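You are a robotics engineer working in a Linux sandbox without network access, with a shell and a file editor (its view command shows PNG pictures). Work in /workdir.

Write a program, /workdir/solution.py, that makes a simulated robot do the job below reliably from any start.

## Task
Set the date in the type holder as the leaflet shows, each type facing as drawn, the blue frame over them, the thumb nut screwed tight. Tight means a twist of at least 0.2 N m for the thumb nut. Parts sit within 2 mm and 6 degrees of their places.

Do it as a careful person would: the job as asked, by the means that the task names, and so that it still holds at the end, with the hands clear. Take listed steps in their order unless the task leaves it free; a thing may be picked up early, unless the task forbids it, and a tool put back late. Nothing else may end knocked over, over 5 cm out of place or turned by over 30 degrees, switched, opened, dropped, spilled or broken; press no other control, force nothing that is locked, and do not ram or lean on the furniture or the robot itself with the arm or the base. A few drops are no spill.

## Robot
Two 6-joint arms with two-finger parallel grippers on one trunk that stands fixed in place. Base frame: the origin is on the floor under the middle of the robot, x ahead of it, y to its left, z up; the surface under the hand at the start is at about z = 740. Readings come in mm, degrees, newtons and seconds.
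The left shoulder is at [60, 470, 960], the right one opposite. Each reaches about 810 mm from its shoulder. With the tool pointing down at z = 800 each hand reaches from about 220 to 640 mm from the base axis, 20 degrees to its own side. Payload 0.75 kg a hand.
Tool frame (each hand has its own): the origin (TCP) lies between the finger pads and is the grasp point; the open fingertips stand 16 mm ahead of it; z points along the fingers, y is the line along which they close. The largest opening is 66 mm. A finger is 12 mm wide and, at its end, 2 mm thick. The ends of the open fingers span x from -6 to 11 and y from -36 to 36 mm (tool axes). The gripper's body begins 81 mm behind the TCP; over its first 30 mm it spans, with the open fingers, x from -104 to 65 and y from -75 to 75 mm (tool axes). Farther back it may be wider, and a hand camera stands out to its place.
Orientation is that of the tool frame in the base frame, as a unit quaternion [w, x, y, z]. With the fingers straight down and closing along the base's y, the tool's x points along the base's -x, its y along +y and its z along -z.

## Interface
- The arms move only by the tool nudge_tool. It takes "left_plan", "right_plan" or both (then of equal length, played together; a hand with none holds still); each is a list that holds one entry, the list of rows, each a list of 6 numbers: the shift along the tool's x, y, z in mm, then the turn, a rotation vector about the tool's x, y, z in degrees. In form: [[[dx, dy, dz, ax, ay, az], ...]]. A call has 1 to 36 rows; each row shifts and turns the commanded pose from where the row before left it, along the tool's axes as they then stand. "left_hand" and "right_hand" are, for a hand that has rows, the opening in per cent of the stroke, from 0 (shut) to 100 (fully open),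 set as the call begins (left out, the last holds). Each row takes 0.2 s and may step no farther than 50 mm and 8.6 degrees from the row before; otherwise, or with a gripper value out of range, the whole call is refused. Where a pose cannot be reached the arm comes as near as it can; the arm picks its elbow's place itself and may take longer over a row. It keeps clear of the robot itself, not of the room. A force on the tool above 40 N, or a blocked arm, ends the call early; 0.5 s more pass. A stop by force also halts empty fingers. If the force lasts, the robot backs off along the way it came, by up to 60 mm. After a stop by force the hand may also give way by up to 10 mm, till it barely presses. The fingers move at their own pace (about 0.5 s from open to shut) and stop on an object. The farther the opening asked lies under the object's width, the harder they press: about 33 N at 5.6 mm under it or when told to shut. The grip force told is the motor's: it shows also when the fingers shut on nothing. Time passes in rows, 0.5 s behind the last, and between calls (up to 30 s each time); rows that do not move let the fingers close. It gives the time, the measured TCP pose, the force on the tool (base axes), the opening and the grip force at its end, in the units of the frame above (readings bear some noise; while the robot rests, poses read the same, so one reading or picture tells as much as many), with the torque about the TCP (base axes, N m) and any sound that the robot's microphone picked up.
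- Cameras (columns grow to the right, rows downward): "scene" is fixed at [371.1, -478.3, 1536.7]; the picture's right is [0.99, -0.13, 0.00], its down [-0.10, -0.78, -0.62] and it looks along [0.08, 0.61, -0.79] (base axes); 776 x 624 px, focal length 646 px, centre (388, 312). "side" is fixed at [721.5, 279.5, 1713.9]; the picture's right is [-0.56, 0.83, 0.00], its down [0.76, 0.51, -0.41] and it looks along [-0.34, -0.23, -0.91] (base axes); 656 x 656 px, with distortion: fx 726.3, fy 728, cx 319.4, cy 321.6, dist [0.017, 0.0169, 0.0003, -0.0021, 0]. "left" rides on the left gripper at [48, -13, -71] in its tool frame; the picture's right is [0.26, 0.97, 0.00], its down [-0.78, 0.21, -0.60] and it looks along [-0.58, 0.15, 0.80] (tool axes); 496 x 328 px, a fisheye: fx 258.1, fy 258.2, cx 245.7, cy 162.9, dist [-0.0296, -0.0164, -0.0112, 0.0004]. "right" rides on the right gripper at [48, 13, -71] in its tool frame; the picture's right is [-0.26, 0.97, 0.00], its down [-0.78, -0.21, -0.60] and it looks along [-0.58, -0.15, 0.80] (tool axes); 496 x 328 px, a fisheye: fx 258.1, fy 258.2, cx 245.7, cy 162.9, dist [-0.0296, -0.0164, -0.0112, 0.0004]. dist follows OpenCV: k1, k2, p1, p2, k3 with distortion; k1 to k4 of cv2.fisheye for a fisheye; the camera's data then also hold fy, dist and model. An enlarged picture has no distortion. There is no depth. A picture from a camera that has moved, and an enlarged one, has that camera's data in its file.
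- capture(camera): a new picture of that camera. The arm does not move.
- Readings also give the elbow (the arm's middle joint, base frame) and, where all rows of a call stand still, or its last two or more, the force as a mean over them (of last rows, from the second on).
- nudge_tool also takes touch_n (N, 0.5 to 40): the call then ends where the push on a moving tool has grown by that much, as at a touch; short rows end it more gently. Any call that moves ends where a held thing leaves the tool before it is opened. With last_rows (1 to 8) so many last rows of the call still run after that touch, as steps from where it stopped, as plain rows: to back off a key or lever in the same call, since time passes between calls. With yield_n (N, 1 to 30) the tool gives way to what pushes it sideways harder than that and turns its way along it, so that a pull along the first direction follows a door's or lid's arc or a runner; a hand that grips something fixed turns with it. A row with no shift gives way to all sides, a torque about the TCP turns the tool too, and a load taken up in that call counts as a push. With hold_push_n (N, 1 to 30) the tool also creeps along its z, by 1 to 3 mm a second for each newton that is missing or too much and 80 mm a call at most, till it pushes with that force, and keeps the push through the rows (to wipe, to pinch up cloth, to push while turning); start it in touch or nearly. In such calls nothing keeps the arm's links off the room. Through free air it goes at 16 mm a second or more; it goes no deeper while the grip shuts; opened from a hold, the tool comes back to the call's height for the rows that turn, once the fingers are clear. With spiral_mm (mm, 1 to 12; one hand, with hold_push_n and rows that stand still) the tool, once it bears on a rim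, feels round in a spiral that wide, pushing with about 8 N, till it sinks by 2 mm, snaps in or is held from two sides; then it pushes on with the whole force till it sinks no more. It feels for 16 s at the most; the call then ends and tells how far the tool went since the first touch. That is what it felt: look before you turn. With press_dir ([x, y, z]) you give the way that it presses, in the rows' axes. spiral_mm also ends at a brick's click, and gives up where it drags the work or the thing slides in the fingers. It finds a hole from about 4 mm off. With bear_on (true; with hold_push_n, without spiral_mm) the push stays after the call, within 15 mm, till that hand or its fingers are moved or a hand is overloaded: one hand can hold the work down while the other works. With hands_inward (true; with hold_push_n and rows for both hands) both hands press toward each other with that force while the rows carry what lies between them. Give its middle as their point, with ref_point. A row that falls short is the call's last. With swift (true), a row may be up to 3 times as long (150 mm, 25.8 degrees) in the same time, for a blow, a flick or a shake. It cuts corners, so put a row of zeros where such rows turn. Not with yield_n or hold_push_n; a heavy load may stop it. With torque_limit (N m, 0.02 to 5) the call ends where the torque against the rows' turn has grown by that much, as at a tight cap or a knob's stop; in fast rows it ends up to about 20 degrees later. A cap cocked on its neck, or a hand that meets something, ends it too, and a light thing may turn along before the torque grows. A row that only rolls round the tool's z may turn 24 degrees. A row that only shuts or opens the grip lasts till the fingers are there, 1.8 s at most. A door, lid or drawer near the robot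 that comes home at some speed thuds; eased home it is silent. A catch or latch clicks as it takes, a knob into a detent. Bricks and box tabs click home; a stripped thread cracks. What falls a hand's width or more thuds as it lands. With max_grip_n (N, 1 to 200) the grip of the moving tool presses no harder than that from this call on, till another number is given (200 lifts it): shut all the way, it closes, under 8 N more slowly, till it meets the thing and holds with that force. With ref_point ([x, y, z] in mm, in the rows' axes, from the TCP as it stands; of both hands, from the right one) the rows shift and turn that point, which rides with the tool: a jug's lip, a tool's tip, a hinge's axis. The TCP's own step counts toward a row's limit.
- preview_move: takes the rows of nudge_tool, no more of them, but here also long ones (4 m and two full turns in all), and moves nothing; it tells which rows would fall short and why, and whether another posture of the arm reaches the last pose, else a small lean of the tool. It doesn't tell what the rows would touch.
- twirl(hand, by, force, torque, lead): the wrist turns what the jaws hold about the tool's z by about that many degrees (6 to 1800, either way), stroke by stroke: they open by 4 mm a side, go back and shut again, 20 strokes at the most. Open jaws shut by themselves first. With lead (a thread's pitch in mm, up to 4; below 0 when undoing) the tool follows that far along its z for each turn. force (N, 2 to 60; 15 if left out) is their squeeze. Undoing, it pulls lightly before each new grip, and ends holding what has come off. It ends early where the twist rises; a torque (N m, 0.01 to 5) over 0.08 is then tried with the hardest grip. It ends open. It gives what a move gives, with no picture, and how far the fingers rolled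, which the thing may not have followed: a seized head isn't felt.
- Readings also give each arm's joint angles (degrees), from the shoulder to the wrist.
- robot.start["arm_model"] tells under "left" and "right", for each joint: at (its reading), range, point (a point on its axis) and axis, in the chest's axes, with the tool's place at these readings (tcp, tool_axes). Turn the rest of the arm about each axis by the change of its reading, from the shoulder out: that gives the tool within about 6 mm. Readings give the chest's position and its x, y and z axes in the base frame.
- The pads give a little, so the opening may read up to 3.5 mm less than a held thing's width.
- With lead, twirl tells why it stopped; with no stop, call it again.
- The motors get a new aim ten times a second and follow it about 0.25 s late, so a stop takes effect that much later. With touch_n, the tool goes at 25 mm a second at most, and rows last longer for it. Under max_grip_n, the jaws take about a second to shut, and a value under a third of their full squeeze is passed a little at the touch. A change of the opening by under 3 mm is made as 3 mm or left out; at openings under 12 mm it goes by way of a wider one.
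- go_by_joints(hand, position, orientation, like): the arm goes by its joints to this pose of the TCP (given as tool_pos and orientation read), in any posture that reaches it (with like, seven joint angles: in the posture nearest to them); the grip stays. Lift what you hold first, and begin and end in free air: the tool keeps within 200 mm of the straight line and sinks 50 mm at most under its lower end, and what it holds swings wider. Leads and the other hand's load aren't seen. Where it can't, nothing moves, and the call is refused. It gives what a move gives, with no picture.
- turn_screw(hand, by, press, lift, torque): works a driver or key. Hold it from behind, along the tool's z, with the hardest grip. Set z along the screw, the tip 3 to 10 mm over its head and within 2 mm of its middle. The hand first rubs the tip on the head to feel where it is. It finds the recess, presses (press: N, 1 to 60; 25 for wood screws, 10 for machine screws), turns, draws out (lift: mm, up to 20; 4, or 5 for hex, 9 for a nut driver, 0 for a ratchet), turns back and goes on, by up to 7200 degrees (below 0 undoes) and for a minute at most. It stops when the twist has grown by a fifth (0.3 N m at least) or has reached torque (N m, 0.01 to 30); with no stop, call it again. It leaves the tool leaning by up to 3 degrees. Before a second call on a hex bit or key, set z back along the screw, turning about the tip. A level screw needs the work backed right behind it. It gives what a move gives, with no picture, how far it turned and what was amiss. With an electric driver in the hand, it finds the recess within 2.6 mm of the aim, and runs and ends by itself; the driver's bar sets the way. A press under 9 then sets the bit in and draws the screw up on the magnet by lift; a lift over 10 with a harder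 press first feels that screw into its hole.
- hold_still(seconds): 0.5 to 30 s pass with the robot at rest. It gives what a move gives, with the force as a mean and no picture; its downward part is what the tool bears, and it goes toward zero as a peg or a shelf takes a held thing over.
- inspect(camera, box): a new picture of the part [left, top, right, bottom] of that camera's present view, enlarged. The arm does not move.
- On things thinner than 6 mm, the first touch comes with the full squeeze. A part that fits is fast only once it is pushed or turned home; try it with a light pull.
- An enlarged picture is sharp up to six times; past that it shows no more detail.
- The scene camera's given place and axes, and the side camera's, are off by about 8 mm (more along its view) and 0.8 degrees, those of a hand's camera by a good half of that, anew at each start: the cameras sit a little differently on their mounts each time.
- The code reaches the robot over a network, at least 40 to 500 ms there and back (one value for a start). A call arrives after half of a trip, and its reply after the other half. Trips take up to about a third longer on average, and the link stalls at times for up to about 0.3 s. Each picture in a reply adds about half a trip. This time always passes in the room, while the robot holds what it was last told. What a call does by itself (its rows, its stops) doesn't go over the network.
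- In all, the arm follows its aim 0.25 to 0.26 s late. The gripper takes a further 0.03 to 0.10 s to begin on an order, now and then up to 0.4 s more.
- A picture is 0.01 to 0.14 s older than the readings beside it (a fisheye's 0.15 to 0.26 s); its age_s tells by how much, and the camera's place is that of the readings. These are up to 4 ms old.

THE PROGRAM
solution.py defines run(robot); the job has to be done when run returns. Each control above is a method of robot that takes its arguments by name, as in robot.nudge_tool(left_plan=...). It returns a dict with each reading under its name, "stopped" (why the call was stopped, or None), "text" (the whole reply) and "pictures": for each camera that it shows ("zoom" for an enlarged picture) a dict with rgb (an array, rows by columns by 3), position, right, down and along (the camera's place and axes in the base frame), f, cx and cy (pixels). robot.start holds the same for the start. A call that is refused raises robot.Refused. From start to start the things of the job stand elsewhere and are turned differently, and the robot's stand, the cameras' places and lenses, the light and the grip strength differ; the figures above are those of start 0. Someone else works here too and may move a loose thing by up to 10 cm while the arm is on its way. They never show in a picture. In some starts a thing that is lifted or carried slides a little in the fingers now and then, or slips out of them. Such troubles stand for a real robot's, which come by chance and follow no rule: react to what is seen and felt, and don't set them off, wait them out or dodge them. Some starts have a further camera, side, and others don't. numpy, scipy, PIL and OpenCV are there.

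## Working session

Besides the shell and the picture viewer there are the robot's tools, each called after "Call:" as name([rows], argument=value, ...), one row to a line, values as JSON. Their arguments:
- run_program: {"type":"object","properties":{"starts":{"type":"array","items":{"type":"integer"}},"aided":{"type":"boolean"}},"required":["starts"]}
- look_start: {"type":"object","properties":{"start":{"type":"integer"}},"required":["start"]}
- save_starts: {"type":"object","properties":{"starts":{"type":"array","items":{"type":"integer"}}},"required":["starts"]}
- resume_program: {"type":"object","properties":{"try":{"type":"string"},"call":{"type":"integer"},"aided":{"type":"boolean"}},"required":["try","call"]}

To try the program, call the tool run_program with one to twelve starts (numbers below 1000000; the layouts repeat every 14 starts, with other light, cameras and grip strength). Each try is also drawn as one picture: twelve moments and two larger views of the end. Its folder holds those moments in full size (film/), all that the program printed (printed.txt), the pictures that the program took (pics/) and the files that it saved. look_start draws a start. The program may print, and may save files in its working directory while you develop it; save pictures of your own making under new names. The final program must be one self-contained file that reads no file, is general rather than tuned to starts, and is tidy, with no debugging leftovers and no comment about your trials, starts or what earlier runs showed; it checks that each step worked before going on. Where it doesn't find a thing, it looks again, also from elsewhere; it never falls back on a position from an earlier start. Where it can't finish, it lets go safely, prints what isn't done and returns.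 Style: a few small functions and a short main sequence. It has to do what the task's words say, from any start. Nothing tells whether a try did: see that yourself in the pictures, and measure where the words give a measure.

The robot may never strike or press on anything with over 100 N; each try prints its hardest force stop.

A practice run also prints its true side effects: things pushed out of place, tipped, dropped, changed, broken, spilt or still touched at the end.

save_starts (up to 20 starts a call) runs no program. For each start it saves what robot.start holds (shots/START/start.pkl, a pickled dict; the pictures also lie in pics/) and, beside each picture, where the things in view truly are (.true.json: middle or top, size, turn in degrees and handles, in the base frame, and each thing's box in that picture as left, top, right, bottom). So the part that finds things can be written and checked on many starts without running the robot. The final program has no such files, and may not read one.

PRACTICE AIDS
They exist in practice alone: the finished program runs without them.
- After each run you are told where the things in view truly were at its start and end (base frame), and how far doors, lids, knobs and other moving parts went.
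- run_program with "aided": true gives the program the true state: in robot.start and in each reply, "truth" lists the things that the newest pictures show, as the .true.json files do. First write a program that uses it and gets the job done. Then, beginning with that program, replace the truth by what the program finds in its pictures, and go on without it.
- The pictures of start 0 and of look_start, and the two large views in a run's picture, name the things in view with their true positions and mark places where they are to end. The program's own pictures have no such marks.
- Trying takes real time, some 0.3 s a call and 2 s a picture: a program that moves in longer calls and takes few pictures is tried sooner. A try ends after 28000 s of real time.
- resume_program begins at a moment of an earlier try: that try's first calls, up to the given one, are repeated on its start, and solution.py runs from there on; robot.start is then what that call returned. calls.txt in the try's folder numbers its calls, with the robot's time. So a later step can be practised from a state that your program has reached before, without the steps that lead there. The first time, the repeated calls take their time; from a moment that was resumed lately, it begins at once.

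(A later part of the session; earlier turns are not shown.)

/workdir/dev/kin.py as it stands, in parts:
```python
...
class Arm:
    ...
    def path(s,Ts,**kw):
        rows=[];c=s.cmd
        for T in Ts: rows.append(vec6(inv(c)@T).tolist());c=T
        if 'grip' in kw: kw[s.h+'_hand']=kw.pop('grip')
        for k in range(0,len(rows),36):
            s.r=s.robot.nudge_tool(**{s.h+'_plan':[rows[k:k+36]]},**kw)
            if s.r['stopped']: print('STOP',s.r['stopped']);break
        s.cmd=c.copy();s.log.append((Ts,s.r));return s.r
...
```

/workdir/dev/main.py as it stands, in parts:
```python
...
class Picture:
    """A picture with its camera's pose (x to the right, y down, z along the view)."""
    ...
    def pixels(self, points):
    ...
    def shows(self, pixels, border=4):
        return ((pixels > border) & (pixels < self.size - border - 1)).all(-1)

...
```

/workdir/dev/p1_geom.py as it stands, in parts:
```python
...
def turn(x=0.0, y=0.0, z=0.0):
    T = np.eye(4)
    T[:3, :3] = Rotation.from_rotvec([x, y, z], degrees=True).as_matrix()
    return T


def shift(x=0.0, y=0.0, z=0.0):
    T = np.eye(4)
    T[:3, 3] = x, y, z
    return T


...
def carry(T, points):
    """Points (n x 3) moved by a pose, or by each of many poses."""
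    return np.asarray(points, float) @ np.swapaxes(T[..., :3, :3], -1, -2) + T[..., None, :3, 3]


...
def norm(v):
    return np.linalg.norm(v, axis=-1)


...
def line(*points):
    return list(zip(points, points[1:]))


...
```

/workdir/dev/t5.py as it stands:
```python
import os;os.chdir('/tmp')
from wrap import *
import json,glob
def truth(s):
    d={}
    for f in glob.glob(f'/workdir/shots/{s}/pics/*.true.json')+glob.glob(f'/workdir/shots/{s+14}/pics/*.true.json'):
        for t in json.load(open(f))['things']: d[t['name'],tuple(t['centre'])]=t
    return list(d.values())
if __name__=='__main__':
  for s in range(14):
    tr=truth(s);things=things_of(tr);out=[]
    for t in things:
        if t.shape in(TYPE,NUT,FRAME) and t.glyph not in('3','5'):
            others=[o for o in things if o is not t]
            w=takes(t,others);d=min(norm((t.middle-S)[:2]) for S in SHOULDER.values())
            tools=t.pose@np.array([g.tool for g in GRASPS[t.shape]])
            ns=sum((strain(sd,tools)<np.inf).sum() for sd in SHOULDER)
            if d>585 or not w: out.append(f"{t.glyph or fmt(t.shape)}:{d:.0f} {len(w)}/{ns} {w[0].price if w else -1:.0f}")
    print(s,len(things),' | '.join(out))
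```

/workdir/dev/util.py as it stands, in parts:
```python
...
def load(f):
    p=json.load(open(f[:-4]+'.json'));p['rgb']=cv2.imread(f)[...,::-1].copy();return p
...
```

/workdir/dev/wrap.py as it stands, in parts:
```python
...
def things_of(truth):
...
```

Call:
run_program(starts=[23,29,31,25,27,33,26,20,21,37,43,32], aided=true)

```text
start 23: the program crashed; ended at 13 s after 6 calls; force stops 0; side effects: none; picture: runs/022_start23/film.png
truly, at the start (base frame, mm): type holder middle [364.0, 33.0, 761.0], turned -38.0 degrees; figure one type middle [378.0, -284.0, 755.0], turned -28.0 degrees; letter kay type middle [380.0, -160.0, 755.0], turned 104.0 degrees; figure two type middle [556.0, -165.0, 748.0], turned 50.0 degrees; figure seven type middle [690.0, -238.0, 755.0], turned 144.0 degrees; figure two type middle [575.0, -102.0, 755.0], turned 98.0 degrees; blue clamp frame middle [476.0, 260.0, 758.0], turned -62.0 degrees; thumb nut middle [566.0, 74.0, 746.0], turned 131.0 degrees; figure five type middle [488.0, -207.0, 763.0], turned -91.0 degrees; frame rest middle [476.0, 260.0, 748.0], turned -62.0 degrees; type board middle [516.0, -276.0, 744.0], turned -91.0 degrees; figure three type middle [545.0, -276.0, 763.0], turned -91.0 degrees
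truly, at the end (base frame, mm): type holder middle [364.0, 33.0, 761.0], turned -38.0 degrees; figure one type middle [378.0, -284.0, 755.0], turned -28.0 degrees; letter kay type middle [380.0, -160.0, 755.0], turned 104.0 degrees; figure two type middle [556.0, -165.0, 748.0], turned 50.0 degrees; figure seven type middle [690.0, -238.0, 755.0], turned 144.0 degrees; figure two type middle [575.0, -102.0, 755.0], turned 98.0 degrees; blue clamp frame middle [476.0, 260.0, 758.0], turned -62.0 degrees; thumb nut middle [566.0, 74.0, 746.0], turned 131.0 degrees; frame rest middle [476.0, 260.0, 748.0], turned -62.0 degrees
Traceback (most recent call last):
  File "solution.py", line 15, in run
    b=np.array(t['box'],float);c=(b[:2]+b[2:])/2;half=np.clip(max(b[2:]-b[:2])/2+(15 if n!='type holder' else 45),55,300)
               ~^^^^^^^
KeyError: 'box'

start 29: the program crashed; ended at 11 s after 6 calls; force stops 0; side effects: none; picture: runs/022_start29/film.png
truly, at the start (base frame, mm): type holder middle [341.0, 176.0, 761.0], turned 75.0 degrees; figure one type middle [517.0, -346.0, 748.0], turned 115.0 degrees; letter kay type middle [692.0, -298.0, 755.0], turned 157.0 degrees; figure two type middle [348.0, -372.0, 755.0], turned 0.0 degrees; figure seven type middle [435.0, -176.0, 760.0], turned -122.0 degrees; figure two type middle [291.0, -31.0, 755.0], turned -166.0 degrees; blue clamp frame middle [507.0, 304.0, 758.0], turned -86.0 degrees; thumb nut middle [540.0, 108.0, 746.0], turned -6.0 degrees; figure five type middle [481.0, -154.0, 763.0], turned -102.0 degrees; type board middle [496.0, -227.0, 744.0], turned -102.0 degrees; figure three type middle [524.0, -233.0, 763.0], turned -102.0 degrees; date type leaflet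 middle [719.0, -41.0, 873.0], turned -88.0 degrees; frame rest middle [507.0, 304.0, 748.0], turned -86.0 degrees
truly, at the end (base frame, mm): type holder middle [341.0, 176.0, 761.0], turned 75.0 degrees; figure one type middle [517.0, -346.0, 748.0], turned 115.0 degrees; letter kay type middle [692.0, -298.0, 755.0], turned 157.0 degrees; figure two type middle [348.0, -372.0, 755.0], turned 0.0 degrees; figure seven type middle [435.0, -176.0, 760.0], turned -122.0 degrees; figure two type middle [291.0, -31.0, 755.0], turned -166.0 degrees; blue clamp frame middle [507.0, 304.0, 758.0], turned -86.0 degrees; thumb nut middle [540.0, 108.0, 746.0], turned -6.0 degrees
Traceback (most recent call last):
  File "solution.py", line 15, in run
    b=np.array(t['box'],float);c=(b[:2]+b[2:])/2;half=np.clip(max(b[2:]-b[:2])/2+(15 if n!='type holder' else 45),55,300)
               ~^^^^^^^
KeyError: 'box'

start 31: the program crashed; ended at 10 s after 6 calls; force stops 0; side effects: none; picture: runs/022_start31/film.png
truly, at the start (base frame, mm): type holder middle [338.0, 169.0, 761.0], turned 61.0 degrees; figure one type middle [621.0, -396.0, 755.0], turned -112.0 degrees; letter kay type middle [419.0, -416.0, 755.0], turned -76.0 degrees; figure two type middle [391.0, -262.0, 755.0], turned -138.0 degrees; figure seven type middle [554.0, -157.0, 755.0], turned -73.0 degrees; figure two type middle [454.0, -370.0, 763.0], turned -28.0 degrees; blue clamp frame middle [576.0, 237.0, 758.0], turned -100.0 degrees; thumb nut middle [508.0, -12.0, 746.0], turned 127.0 degrees; figure five type middle [456.0, -220.0, 763.0], turned -84.0 degrees; figure three type middle [521.0, -282.0, 763.0], turned -84.0 degrees; type board middle [492.0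, -285.0, 744.0], turned -84.0 degrees; frame rest middle [576.0, 237.0, 748.0], turned -100.0 degrees
truly, at the end (base frame, mm): type holder middle [338.0, 169.0, 761.0], turned 61.0 degrees; figure one type middle [621.0, -396.0, 755.0], turned -112.0 degrees; letter kay type middle [419.0, -416.0, 755.0], turned -76.0 degrees; figure two type middle [391.0, -262.0, 755.0], turned -138.0 degrees; figure seven type middle [554.0, -157.0, 755.0], turned -73.0 degrees; figure two type middle [454.0, -370.0, 763.0], turned -28.0 degrees; blue clamp frame middle [576.0, 237.0, 758.0], turned -100.0 degrees; thumb nut middle [508.0, -12.0, 746.0], turned 127.0 degrees; figure five type middle [456.0, -220.0, 763.0], turned -84.0 degrees; type board middle [492.0, -285.0, 744.0], turned -84.0 degrees
Traceback (most recent call last):
  File "solution.py", line 15, in run
    b=np.array(t['box'],float);c=(b[:2]+b[2:])/2;half=np.clip(max(b[2:]-b[:2])/2+(15 if n!='type holder' else 45),55,300)
               ~^^^^^^^
KeyError: 'box'

start 25: the program crashed; ended at 11 s after 6 calls; force stops 0; side effects: none; picture: runs/022_start25/film.png
truly, at the start (base frame, mm): type holder middle [560.0, 44.0, 761.0], turned -13.0 degrees; figure one type middle [614.0, -46.0, 755.0], turned 31.0 degrees; letter kay type middle [435.0, -98.0, 755.0], turned -99.0 degrees; figure two type middle [473.0, -401.0, 755.0], turned 85.0 degrees; figure seven type middle [415.0, -235.0, 755.0], turned 119.0 degrees; figure two type middle [762.0, -324.0, 755.0], turned 146.0 degrees; blue clamp frame middle [609.0, 291.0, 758.0], turned -108.0 degrees; thumb nut middle [414.0, 241.0, 746.0], turned 116.0 degrees; frame rest middle [609.0, 291.0, 748.0], turned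 -108.0 degrees; figure five type middle [576.0, -226.0, 763.0], turned -90.0 degrees; type board middle [605.0, -295.0, 744.0], turned -90.0 degrees; blue dosing cup middle [540.0, 515.0, 758.0], turned -90.0 degrees; blue dosing cup middle [615.0, 470.0, 758.0], turned -90.0 degrees; figure three type middle [634.0, -295.0, 763.0], turned -90.0 degrees
truly, at the end (base frame, mm): type holder middle [560.0, 44.0, 761.0], turned -13.0 degrees; figure one type middle [614.0, -46.0, 755.0], turned 31.0 degrees; letter kay type middle [435.0, -98.0, 755.0], turned -99.0 degrees; figure two type middle [473.0, -401.0, 755.0], turned 85.0 degrees; figure seven type middle [415.0, -235.0, 755.0], turned 119.0 degrees; figure two type middle [762.0, -324.0, 755.0], turned 146.0 degrees; blue clamp frame middle [609.0, 291.0, 758.0], turned -108.0 degrees; thumb nut middle [414.0, 241.0, 746.0], turned 116.0 degrees
Traceback (most recent call last):
  File "solution.py", line 15, in run
    b=np.array(t['box'],float);c=(b[:2]+b[2:])/2;half=np.clip(max(b[2:]-b[:2])/2+(15 if n!='type holder' else 45),55,300)
               ~^^^^^^^
KeyError: 'box'

start 27: the program crashed; ended at 10 s after 6 calls; force stops 0; side effects: none; picture: runs/022_start27/film.png
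truly, at the start (base frame, mm): type holder middle [441.0, -80.0, 761.0], turned 7.0 degrees; figure one type middle [487.0, -427.0, 755.0], turned -7.0 degrees; letter kay type middle [290.0, -452.0, 755.0], turned 126.0 degrees; figure two type middle [378.0, -166.0, 755.0], turned 11.0 degrees; figure seven type middle [620.0, -132.0, 755.0], turned -26.0 degrees; figure two type middle [462.0, -160.0, 755.0], turned -139.0 degrees; blue clamp frame middle [568.0, 164.0, 758.0], turned -118.0 degrees; thumb nut middle [448.0, 263.0, 746.0], turned -135.0 degrees; figure five type middle [476.0, -226.0, 763.0], turned -90.0 degrees; figure three type middle [534.0, -295.0, 763.0], turned -90.0 degrees; type board middle [505.0, -295.0, 744.0], turned -90.0 degrees; frame rest middle [568.0, 164.0, 748.0], turned -118.0 degrees
truly, at the end (base frame, mm): type holder middle [441.0, -80.0, 761.0], turned 7.0 degrees; figure one type middle [487.0, -427.0, 755.0], turned -7.0 degrees; letter kay type middle [290.0, -452.0, 755.0], turned 126.0 degrees; figure two type middle [378.0, -166.0, 755.0], turned 11.0 degrees; figure seven type middle [620.0, -132.0, 755.0], turned -26.0 degrees; figure two type middle [462.0, -160.0, 755.0], turned -139.0 degrees; blue clamp frame middle [568.0, 164.0, 758.0], turned -118.0 degrees; thumb nut middle [448.0, 263.0, 746.0], turned -135.0 degrees; figure five type middle [476.0, -226.0, 763.0], turned -90.0 degrees
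Traceback (most recent call last):
  File "solution.py", line 15, in run
    b=np.array(t['box'],float);c=(b[:2]+b[2:])/2;half=np.clip(max(b[2:]-b[:2])/2+(15 if n!='type holder' else 45),55,300)
               ~^^^^^^^
KeyError: 'box'

start 33: the program crashed; ended at 10 s after 6 calls; force stops 0; side effects: none; picture: runs/022_start33/film.png
truly, at the start (base frame, mm): type holder middle [485.0, 164.0, 761.0], turned -90.0 degrees; figure one type middle [610.0, 65.0, 755.0], turned 34.0 degrees; letter kay type middle [458.0, -165.0, 755.0], turned -150.0 degrees; figure two type middle [345.0, -30.0, 755.0], turned -138.0 degrees; figure seven type middle [562.0, 134.0, 755.0], turned 158.0 degrees; figure two type middle [647.0, -184.0, 755.0], turned 3.0 degrees; blue clamp frame middle [582.0, 358.0, 758.0], turned -104.0 degrees; thumb nut middle [382.0, 151.0, 746.0], turned 63.0 degrees; frame rest middle [582.0, 358.0, 748.0], turned -104.0 degrees; figure five type middle [526.0, -76.0, 763.0], turned -90.0 degrees; type board middle [555.0, -145.0, 744.0], turned -90.0 degrees; figure three type middle [584.0, -145.0, 763.0], turned -90.0 degrees
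truly, at the end (base frame, mm): type holder middle [485.0, 164.0, 761.0], turned -90.0 degrees; figure one type middle [610.0, 65.0, 755.0], turned 34.0 degrees; letter kay type middle [458.0, -165.0, 755.0], turned -150.0 degrees; figure two type middle [345.0, -30.0, 755.0], turned -138.0 degrees; figure seven type middle [562.0, 134.0, 755.0], turned 158.0 degrees; figure two type middle [647.0, -184.0, 755.0], turned 3.0 degrees; blue clamp frame middle [582.0, 358.0, 758.0], turned -104.0 degrees; thumb nut middle [382.0, 151.0, 746.0], turned 63.0 degrees
Traceback (most recent call last):
  File "solution.py", line 15, in run
    b=np.array(t['box'],float);c=(b[:2]+b[2:])/2;half=np.clip(max(b[2:]-b[:2])/2+(15 if n!='type holder' else 45),55,300)
               ~^^^^^^^
KeyError: 'box'

start 26: the program crashed; ended at 10 s after 6 calls; force stops 0; side effects: none; picture: runs/022_start26/film.png
truly, at the start (base frame, mm): type holder middle [415.0, 31.0, 761.0], turned -158.0 degrees; figure one type middle [493.0, -136.0, 755.0], turned -7.0 degrees; letter kay type middle [396.0, -213.0, 755.0], turned -149.0 degrees; figure two type middle [664.0, -353.0, 755.0], turned 86.0 degrees; figure seven type middle [329.0, -255.0, 755.0], turned -103.0 degrees; figure two type middle [615.0, 28.0, 755.0], turned -117.0 degrees; blue clamp frame middle [611.0, 197.0, 758.0], turned -81.0 degrees; thumb nut middle [480.0, 219.0, 746.0], turned 110.0 degrees; figure five type middle [526.0, -226.0, 763.0], turned -90.0 degrees; type board middle [555.0, -295.0, 744.0], turned -90.0 degrees; figure three type middle [584.0, -295.0, 763.0], turned -90.0 degrees; frame rest middle [611.0, 197.0, 748.0], turned -81.0 degrees
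truly, at the end (base frame, mm): type holder middle [415.0, 31.0, 761.0], turned -158.0 degrees; figure one type middle [493.0, -136.0, 755.0], turned -7.0 degrees; letter kay type middle [396.0, -213.0, 755.0], turned -149.0 degrees; figure two type middle [664.0, -353.0, 755.0], turned 86.0 degrees; figure seven type middle [329.0, -255.0, 755.0], turned -103.0 degrees; figure two type middle [615.0, 28.0, 755.0], turned -117.0 degrees; blue clamp frame middle [611.0, 197.0, 758.0], turned -81.0 degrees; thumb nut middle [480.0, 219.0, 746.0], turned 110.0 degrees
Traceback (most recent call last):
  File "solution.py", line 15, in run
    b=np.array(t['box'],float);c=(b[:2]+b[2:])/2;half=np.clip(max(b[2:]-b[:2])/2+(15 if n!='type holder' else 45),55,300)
               ~^^^^^^^
KeyError: 'box'

start 20: the program crashed; ended at 10 s after 6 calls; force stops 0; side effects: none; picture: runs/022_start20/film.png
truly, at the start (base frame, mm): type holder middle [417.0, 153.0, 761.0], turned -178.0 degrees; figure one type middle [438.0, 33.0, 755.0], turned -66.0 degrees; letter kay type middle [297.0, -36.0, 755.0], turned -87.0 degrees; figure two type middle [616.0, -165.0, 755.0], turned -132.0 degrees; figure seven type middle [336.0, -131.0, 755.0], turned -86.0 degrees; figure two type middle [553.0, 19.0, 755.0], turned 106.0 degrees; blue clamp frame middle [440.0, 383.0, 758.0], turned -96.0 degrees; thumb nut middle [512.0, 89.0, 746.0], turned 104.0 degrees; figure five type middle [476.0, -126.0, 763.0], turned -90.0 degrees; type board middle [505.0, -195.0, 744.0], turned -90.0 degrees; figure three type middle [534.0, -195.0, 763.0], turned -90.0 degrees; frame rest middle [440.0, 383.0, 748.0], turned -96.0 degrees; blue dosing cup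 middle [515.0, 570.0, 758.0], turned -90.0 degrees; steel hopper middle [625.0, 550.0, 786.0], turned -90.0 degrees; blue dosing cup middle [440.0, 615.0, 758.0], turned -90.0 degrees
truly, at the end (base frame, mm): type holder middle [417.0, 153.0, 761.0], turned -178.0 degrees; figure one type middle [438.0, 33.0, 755.0], turned -66.0 degrees; letter kay type middle [297.0, -36.0, 755.0], turned -87.0 degrees; figure two type middle [616.0, -165.0, 755.0], turned -132.0 degrees; figure seven type middle [336.0, -131.0, 755.0], turned -86.0 degrees; figure two type middle [553.0, 19.0, 755.0], turned 106.0 degrees; blue clamp frame middle [440.0, 383.0, 758.0], turned -96.0 degrees; thumb nut middle [512.0, 89.0, 746.0], turned 104.0 degrees; frame rest middle [440.0, 383.0, 748.0], turned -96.0 degrees
Traceback (most recent call last):
  File "solution.py", line 15, in run
    b=np.array(t['box'],float);c=(b[:2]+b[2:])/2;half=np.clip(max(b[2:]-b[:2])/2+(15 if n!='type holder' else 45),55,300)
               ~^^^^^^^
KeyError: 'box'

start 21: the program crashed; ended at 12 s after 6 calls; force stops 0; side effects: none; picture: runs/022_start21/film.png
truly, at the start (base frame, mm): type holder middle [437.0, -65.0, 761.0], turned 173.0 degrees; figure one type middle [616.0, -64.0, 755.0], turned -126.0 degrees; letter kay type middle [720.0, -342.0, 755.0], turned -102.0 degrees; figure two type middle [417.0, -210.0, 755.0], turned 50.0 degrees; figure seven type middle [542.0, 8.0, 755.0], turned -83.0 degrees; figure two type middle [336.0, -244.0, 755.0], turned 110.0 degrees; blue clamp frame middle [567.0, 224.0, 758.0], turned -115.0 degrees; thumb nut middle [335.0, 135.0, 746.0], turned -64.0 degrees; figure five type middle [526.0, -226.0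, 763.0], turned -90.0 degrees; type board middle [555.0, -295.0, 744.0], turned -90.0 degrees; figure three type middle [584.0, -295.0, 763.0], turned -90.0 degrees; frame rest middle [567.0, 224.0, 748.0], turned -115.0 degrees
truly, at the end (base frame, mm): type holder middle [437.0, -65.0, 761.0], turned 173.0 degrees; figure one type middle [616.0, -64.0, 755.0], turned -126.0 degrees; letter kay type middle [720.0, -342.0, 755.0], turned -102.0 degrees; figure two type middle [417.0, -210.0, 755.0], turned 50.0 degrees; figure seven type middle [542.0, 8.0, 755.0], turned -83.0 degrees; figure two type middle [336.0, -244.0, 755.0], turned 110.0 degrees; blue clamp frame middle [567.0, 224.0, 758.0], turned -115.0 degrees; thumb nut middle [335.0, 135.0, 746.0], turned -64.0 degrees
Traceback (most recent call last):
  File "solution.py", line 15, in run
    b=np.array(t['box'],float);c=(b[:2]+b[2:])/2;half=np.clip(max(b[2:]-b[:2])/2+(15 if n!='type holder' else 45),55,300)
               ~^^^^^^^
KeyError: 'box'

start 37: the program crashed; ended at 10 s after 6 calls; force stops 0; side effects: none; picture: runs/022_start37/film.png
truly, at the start (base frame, mm): type holder middle [364.0, 33.0, 761.0], turned -38.0 degrees; figure one type middle [378.0, -284.0, 755.0], turned -28.0 degrees; letter kay type middle [380.0, -160.0, 755.0], turned 104.0 degrees; figure two type middle [556.0, -165.0, 748.0], turned 50.0 degrees; figure seven type middle [690.0, -238.0, 755.0], turned 144.0 degrees; figure two type middle [575.0, -102.0, 755.0], turned 98.0 degrees; blue clamp frame middle [476.0, 260.0, 758.0], turned -62.0 degrees; thumb nut middle [566.0, 74.0, 746.0], turned 131.0 degrees; frame rest middle [476.0, 260.0, 748.0], turned -62.0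 degrees; figure five type middle [488.0, -207.0, 763.0], turned -91.0 degrees; type board middle [516.0, -276.0, 744.0], turned -91.0 degrees
truly, at the end (base frame, mm): type holder middle [364.0, 33.0, 761.0], turned -38.0 degrees; figure one type middle [378.0, -284.0, 755.0], turned -28.0 degrees; letter kay type middle [380.0, -160.0, 755.0], turned 104.0 degrees; figure two type middle [556.0, -165.0, 748.0], turned 50.0 degrees; figure seven type middle [690.0, -238.0, 755.0], turned 144.0 degrees; figure two type middle [575.0, -102.0, 755.0], turned 98.0 degrees; blue clamp frame middle [476.0, 260.0, 758.0], turned -62.0 degrees; thumb nut middle [566.0, 74.0, 746.0], turned 131.0 degrees; frame rest middle [476.0, 260.0, 748.0], turned -62.0 degrees
Traceback (most recent call last):
  File "solution.py", line 15, in run
    b=np.array(t['box'],float);c=(b[:2]+b[2:])/2;half=np.clip(max(b[2:]-b[:2])/2+(15 if n!='type holder' else 45),55,300)
               ~^^^^^^^
KeyError: 'box'

start 43: the program crashed; ended at 11 s after 6 calls; force stops 0; side effects: none; picture: runs/022_start43/film.png
truly, at the start (base frame, mm): type holder middle [341.0, 176.0, 761.0], turned 75.0 degrees; figure one type middle [517.0, -346.0, 748.0], turned 115.0 degrees; letter kay type middle [692.0, -298.0, 755.0], turned 157.0 degrees; figure two type middle [348.0, -372.0, 755.0], turned 0.0 degrees; figure seven type middle [435.0, -176.0, 760.0], turned -122.0 degrees; figure two type middle [291.0, -31.0, 755.0], turned -166.0 degrees; blue clamp frame middle [507.0, 304.0, 758.0], turned -86.0 degrees; thumb nut middle [540.0, 108.0, 746.0], turned -6.0 degrees; figure five type middle [481.0, -154.0, 763.0], turned -102.0 degrees; type board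 middle [496.0, -227.0, 744.0], turned -102.0 degrees; figure three type middle [524.0, -233.0, 763.0], turned -102.0 degrees; frame rest middle [507.0, 304.0, 748.0], turned -86.0 degrees; date type leaflet middle [719.0, -41.0, 873.0], turned -88.0 degrees
truly, at the end (base frame, mm): type holder middle [341.0, 176.0, 761.0], turned 75.0 degrees; figure one type middle [517.0, -346.0, 748.0], turned 115.0 degrees; letter kay type middle [692.0, -298.0, 755.0], turned 157.0 degrees; figure two type middle [348.0, -372.0, 755.0], turned 0.0 degrees; figure seven type middle [435.0, -176.0, 760.0], turned -122.0 degrees; figure two type middle [291.0, -31.0, 755.0], turned -166.0 degrees; blue clamp frame middle [507.0, 304.0, 758.0], turned -86.0 degrees; thumb nut middle [540.0, 108.0, 746.0], turned -6.0 degrees
Traceback (most recent call last):
  File "solution.py", line 15, in run
    b=np.array(t['box'],float);c=(b[:2]+b[2:])/2;half=np.clip(max(b[2:]-b[:2])/2+(15 if n!='type holder' else 45),55,300)
               ~^^^^^^^
KeyError: 'box'

start 32: the program crashed; ended at 12 s after 6 calls; force stops 0; side effects: none; picture: runs/022_start32/film.png
truly, at the start (base frame, mm): type holder middle [314.0, 30.0, 761.0], turned -70.0 degrees; figure one type middle [392.0, -282.0, 755.0], turned -47.0 degrees; letter kay type middle [315.0, -251.0, 755.0], turned 9.0 degrees; figure two type middle [476.0, -405.0, 755.0], turned -103.0 degrees; figure seven type middle [553.0, 25.0, 755.0], turned 87.0 degrees; figure two type middle [417.0, -102.0, 755.0], turned -111.0 degrees; blue clamp frame middle [482.0, 244.0, 758.0], turned -59.0 degrees; thumb nut middle [604.0, 89.0, 746.0], turned 114.0 degrees; frame rest middle [482.0, 244.0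, 748.0], turned -59.0 degrees; figure five type middle [476.0, -176.0, 763.0], turned -90.0 degrees; type board middle [505.0, -245.0, 744.0], turned -90.0 degrees; figure three type middle [534.0, -245.0, 763.0], turned -90.0 degrees
truly, at the end (base frame, mm): type holder middle [314.0, 30.0, 761.0], turned -70.0 degrees; figure one type middle [392.0, -282.0, 755.0], turned -47.0 degrees; letter kay type middle [315.0, -251.0, 755.0], turned 9.0 degrees; figure two type middle [476.0, -405.0, 755.0], turned -103.0 degrees; figure seven type middle [553.0, 25.0, 755.0], turned 87.0 degrees; figure two type middle [417.0, -102.0, 755.0], turned -111.0 degrees; blue clamp frame middle [482.0, 244.0, 758.0], turned -59.0 degrees; thumb nut middle [604.0, 89.0, 746.0], turned 114.0 degrees
Traceback (most recent call last):
  File "solution.py", line 15, in run
    b=np.array(t['box'],float);c=(b[:2]+b[2:])/2;half=np.clip(max(b[2:]-b[:2])/2+(15 if n!='type holder' else 45),55,300)
               ~^^^^^^^
KeyError: 'box'
```

```bash
cd /workdir; ls runs/022_start23 runs/022_start23/pics; cat > dev/s0.py <<'EOF'
from t5 import *
import cv2
def pic(path):
    d=json.load(open(path[:-4]+'.json'));d['rgb']=cv2.imread(path)[...,::-1].copy();return d
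WIDE=[(int(p.split('start')[1].split('/')[0]),p) for p in sorted(glob.glob('/workdir/runs/022_start*/pics/*.png')) if ('scene' in p or 'side' in p) and '000_' not in p]
SHOTS=[(s,p) for s in range(20) for p in sorted(glob.glob(f'/workdir/shots/{s}/pics/000_s*.png'))]
def known(s):
    T=things_of(truth(s%14))
    return [t for k,t in enumerate(T) if not any(o.shape is t.shape and norm(o.middle-t.middle)<5 for o in T[:k])]
def tiles(ims,cols,path,size=None):
    h,w=size or (max(i.shape[0] for i in ims),max(i.shape[1] for i in ims))
    out=np.zeros((h*((len(ims)-1)//cols+1),w*cols,3),np.uint8)
    for k,i in enumerate(ims):
        f=min(h/i.shape[0],w/i.shape[1]);i=cv2.resize(i,None,fx=f,fy=f,interpolation=cv2.INTER_AREA)[:h,:w]
        out[k//cols*h:k//cols*h+i.shape[0],k%cols*w:k%cols*w+i.shape[1]]=i
    cv2.imwrite('/workdir/v/'+path,out)
EOF
cat > dev/s1.py <<'EOF'
from s0 import *
ims=[];plot=np.full((900,900,3),255,np.uint8)
for s,p in WIDE+SHOTS:
    P=Picture(pic(p));g=np.array([(x,y,TABLE) for x in range(280,620,10) for y in range(-400,400,10)],float)
    u=P.pixels(g);u=u[P.shows(u)].astype(int);c=P.rgb[u[:,1],u[:,0]].astype(float);c=c[c.sum(1)>=np.median(c.sum(1))];tab=np.median(c,0)
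    L=np.log((cv2.GaussianBlur(P.rgb.astype(np.float32),(0,0),0.7)+8)/(tab+8));a=L[...,0]-L[...,1];b=L[...,1]-L[...,2];v=L.mean(2)
    if (s,p) in WIDE and 'scene' in p: ims.append(P.rgb[...,::-1])
    for t in known(s):
        q=P.pixels(t.middle)
        if not P.shows(q,12) or 'side' in p and s<20: continue
        x,y=q.astype(int);r=9
        for k in range(40):
            i,j=y+np.random.randint(-r,r),x+np.random.randint(-r,r)
            cv2.circle(plot,(int(450+a[i,j]*500),int(500-b[i,j]*400)),1,tuple(map(int,P.rgb[i,j,::-1])),-1)
for k in np.arange(-1,1.3,0.1):
    cv2.line(plot,(int(450+k*500),0),(int(450+k*500),900),(0,0,0) if abs(k)<.01 else (225,225,225));cv2.line(plot,(0,int(500-k*400)),(900,int(500-k*400)),(0,0,0) if abs(k)<.01 else (225,225,225))
cv2.imwrite('/workdir/v/b.png',plot);tiles(ims,4,'a.png',(400,497))
EOF
cd dev; python3 s1.py
```

```text
runs/022_start23:
calls.txt
film
film.png
follow.txt
log.txt
pics
printed.txt
solution.py

runs/022_start23/pics:
000_left.json
000_left.png
000_right.json
000_right.png
000_scene.json
000_scene.png
000_side.json
000_side.png
007_scene.json
007_scene.png
008_side.json
008_side.png
```

View /workdir/v/a.png

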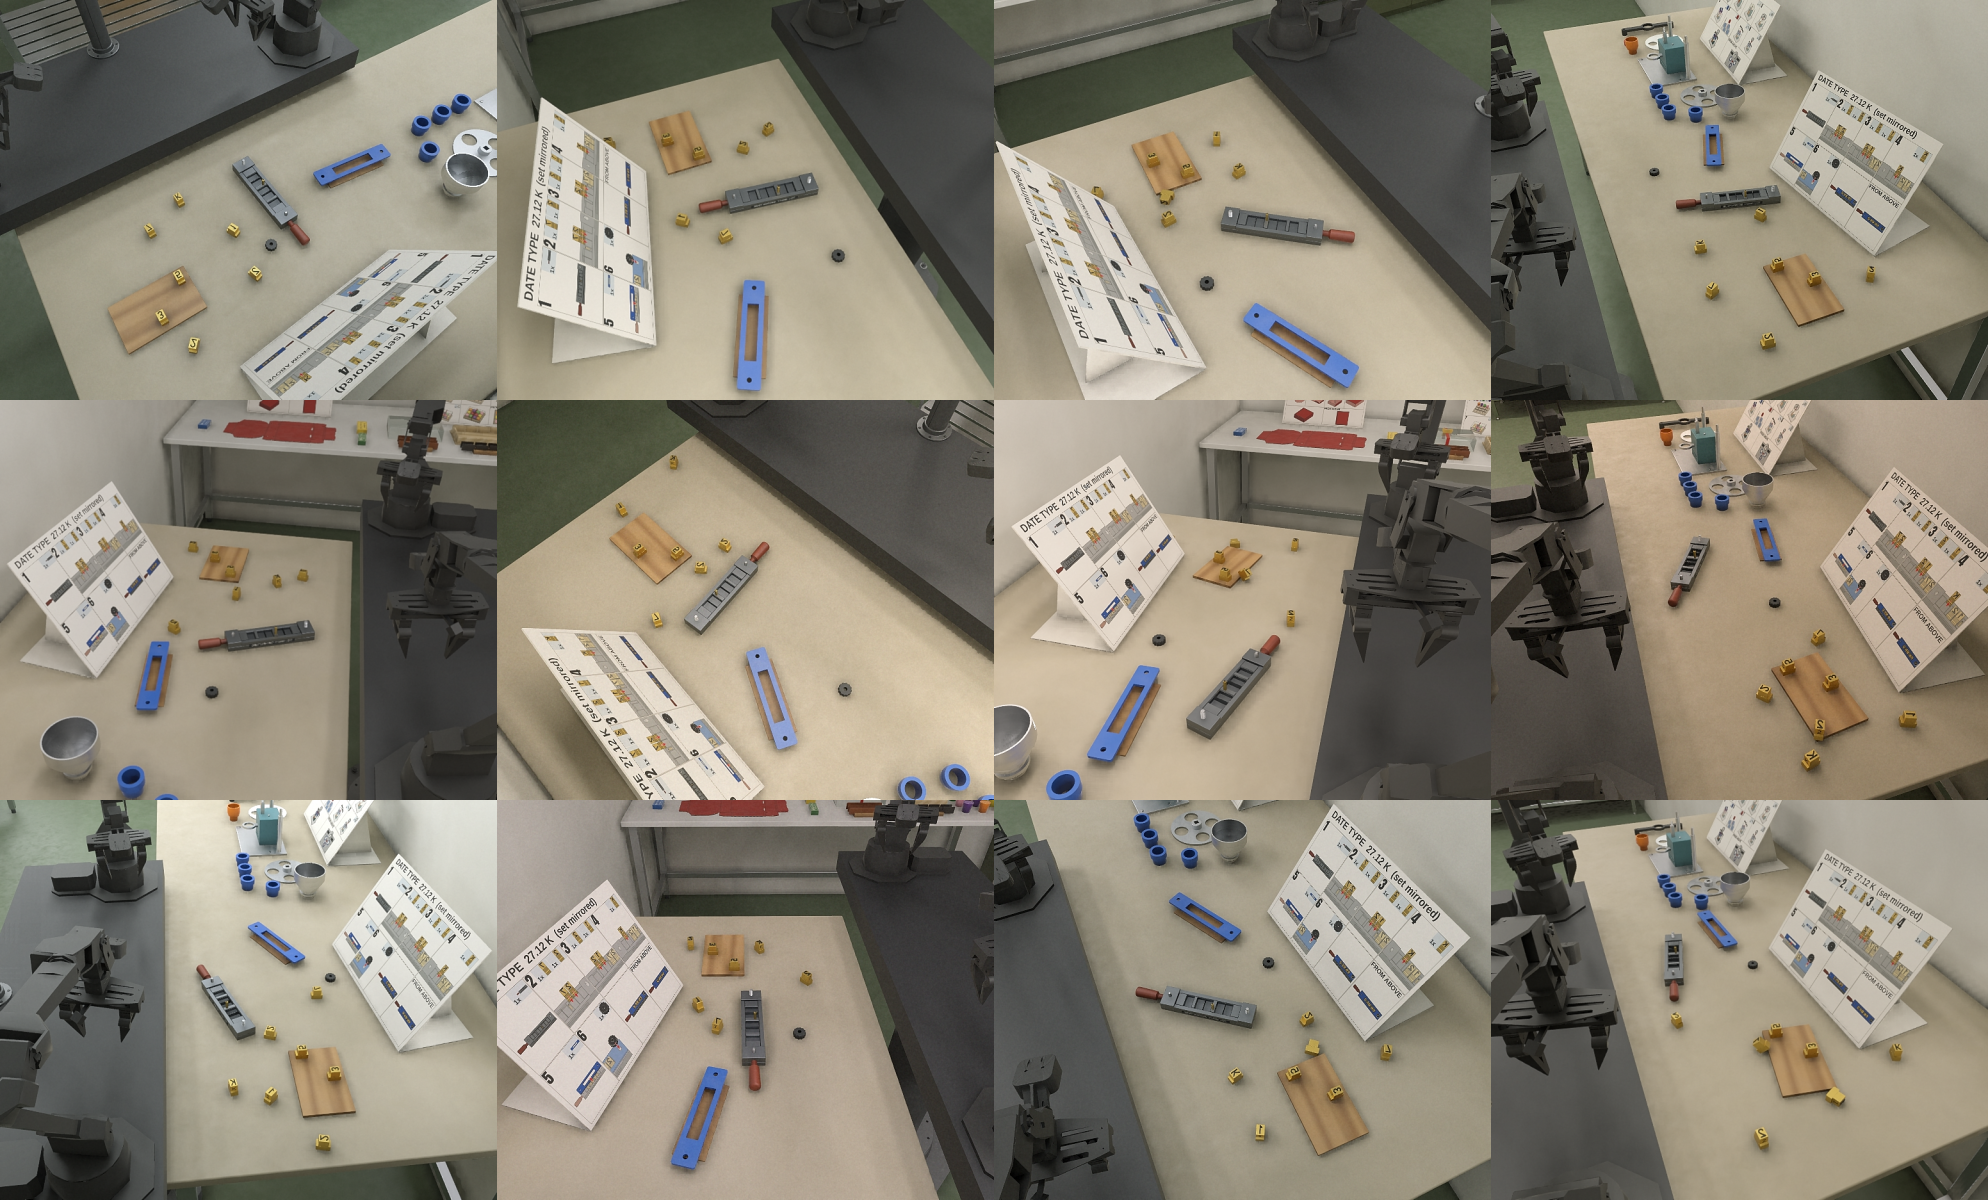

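View /workdir/v/b.png

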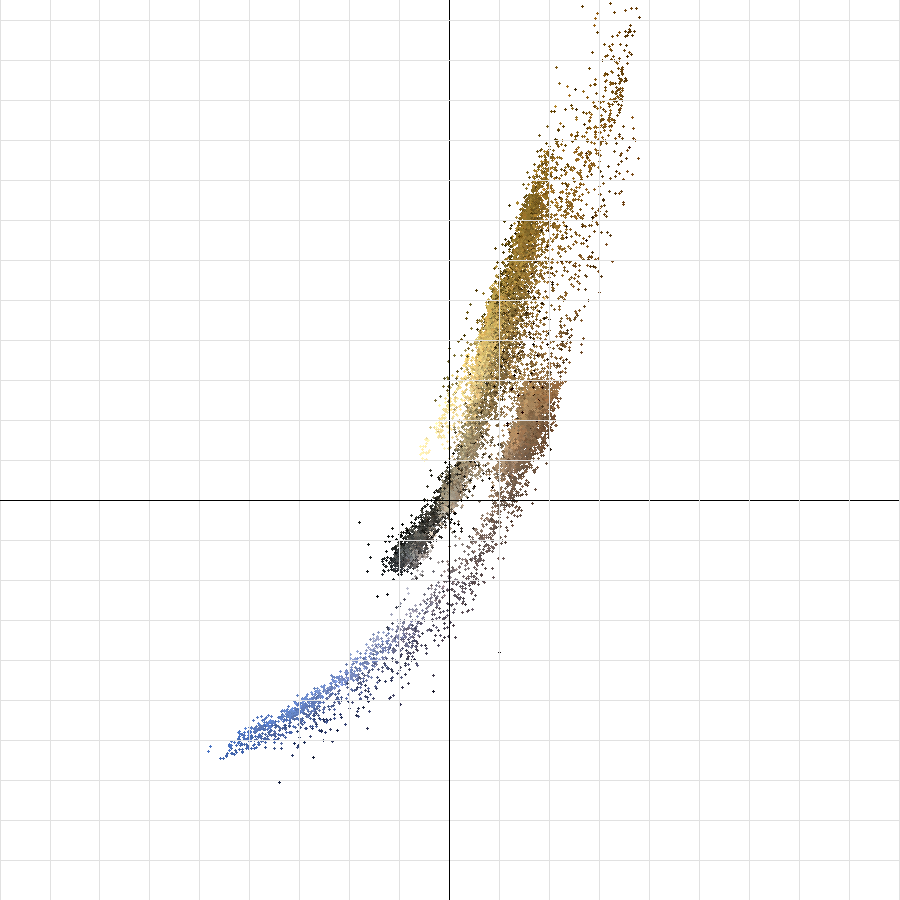

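```bash
cd /workdir/dev; cat > s2.py <<'EOF'
from s0 import *
ims=[]
for s in range(20):
  for f in glob.glob(f'/workdir/shots/{s}/pics/000_s*.true.json'):
    for t in json.load(open(f))['things']:
        if 'leaflet' in t['name']:
            print(s,f[-18:],t['centre'],t['size'],t['yaw'])
            P=Picture(pic(f[:-10]+'.png'));W=shift(*t['centre'][:2],740)@turn(z=t['yaw']);im=P.rgb[...,::-1].copy()
            c=carry(W,[(-210,-96.5,0),(210,-96.5,0),(210,38,265),(-210,38,265)]);cv2.polylines(im,[P.pixels(c).astype(np.int32)],True,(0,0,255))
            c=carry(W,[(-210,-96.5,0),(210,-96.5,0),(210,96.5,0),(-210,96.5,0)]);cv2.polylines(im,[P.pixels(c).astype(np.int32)],True,(255,0,0))
            ims.append(im)
tiles(ims[:6],3,'a.png',(500,620))
EOF
python3 s2.py
```

```text
1 000_side.true.json [719.0, -41.0, 873.0] [420.0, 193.0, 265.0] -88.0
1 00_scene.true.json [719.0, -41.0, 873.0] [420.0, 193.0, 265.0] -88.0
5 000_side.true.json [807.0, 155.0, 873.0] [420.0, 193.0, 265.0] -108.0
5 00_scene.true.json [807.0, 155.0, 873.0] [420.0, 193.0, 265.0] -108.0
15 000_side.true.json [719.0, -41.0, 873.0] [420.0, 193.0, 265.0] -88.0
15 00_scene.true.json [719.0, -41.0, 873.0] [420.0, 193.0, 265.0] -88.0
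17 000_side.true.json [755.0, -130.0, 873.0] [420.0, 193.0, 265.0] -94.0
17 00_scene.true.json [755.0, -130.0, 873.0] [420.0, 193.0, 265.0] -94.0
```

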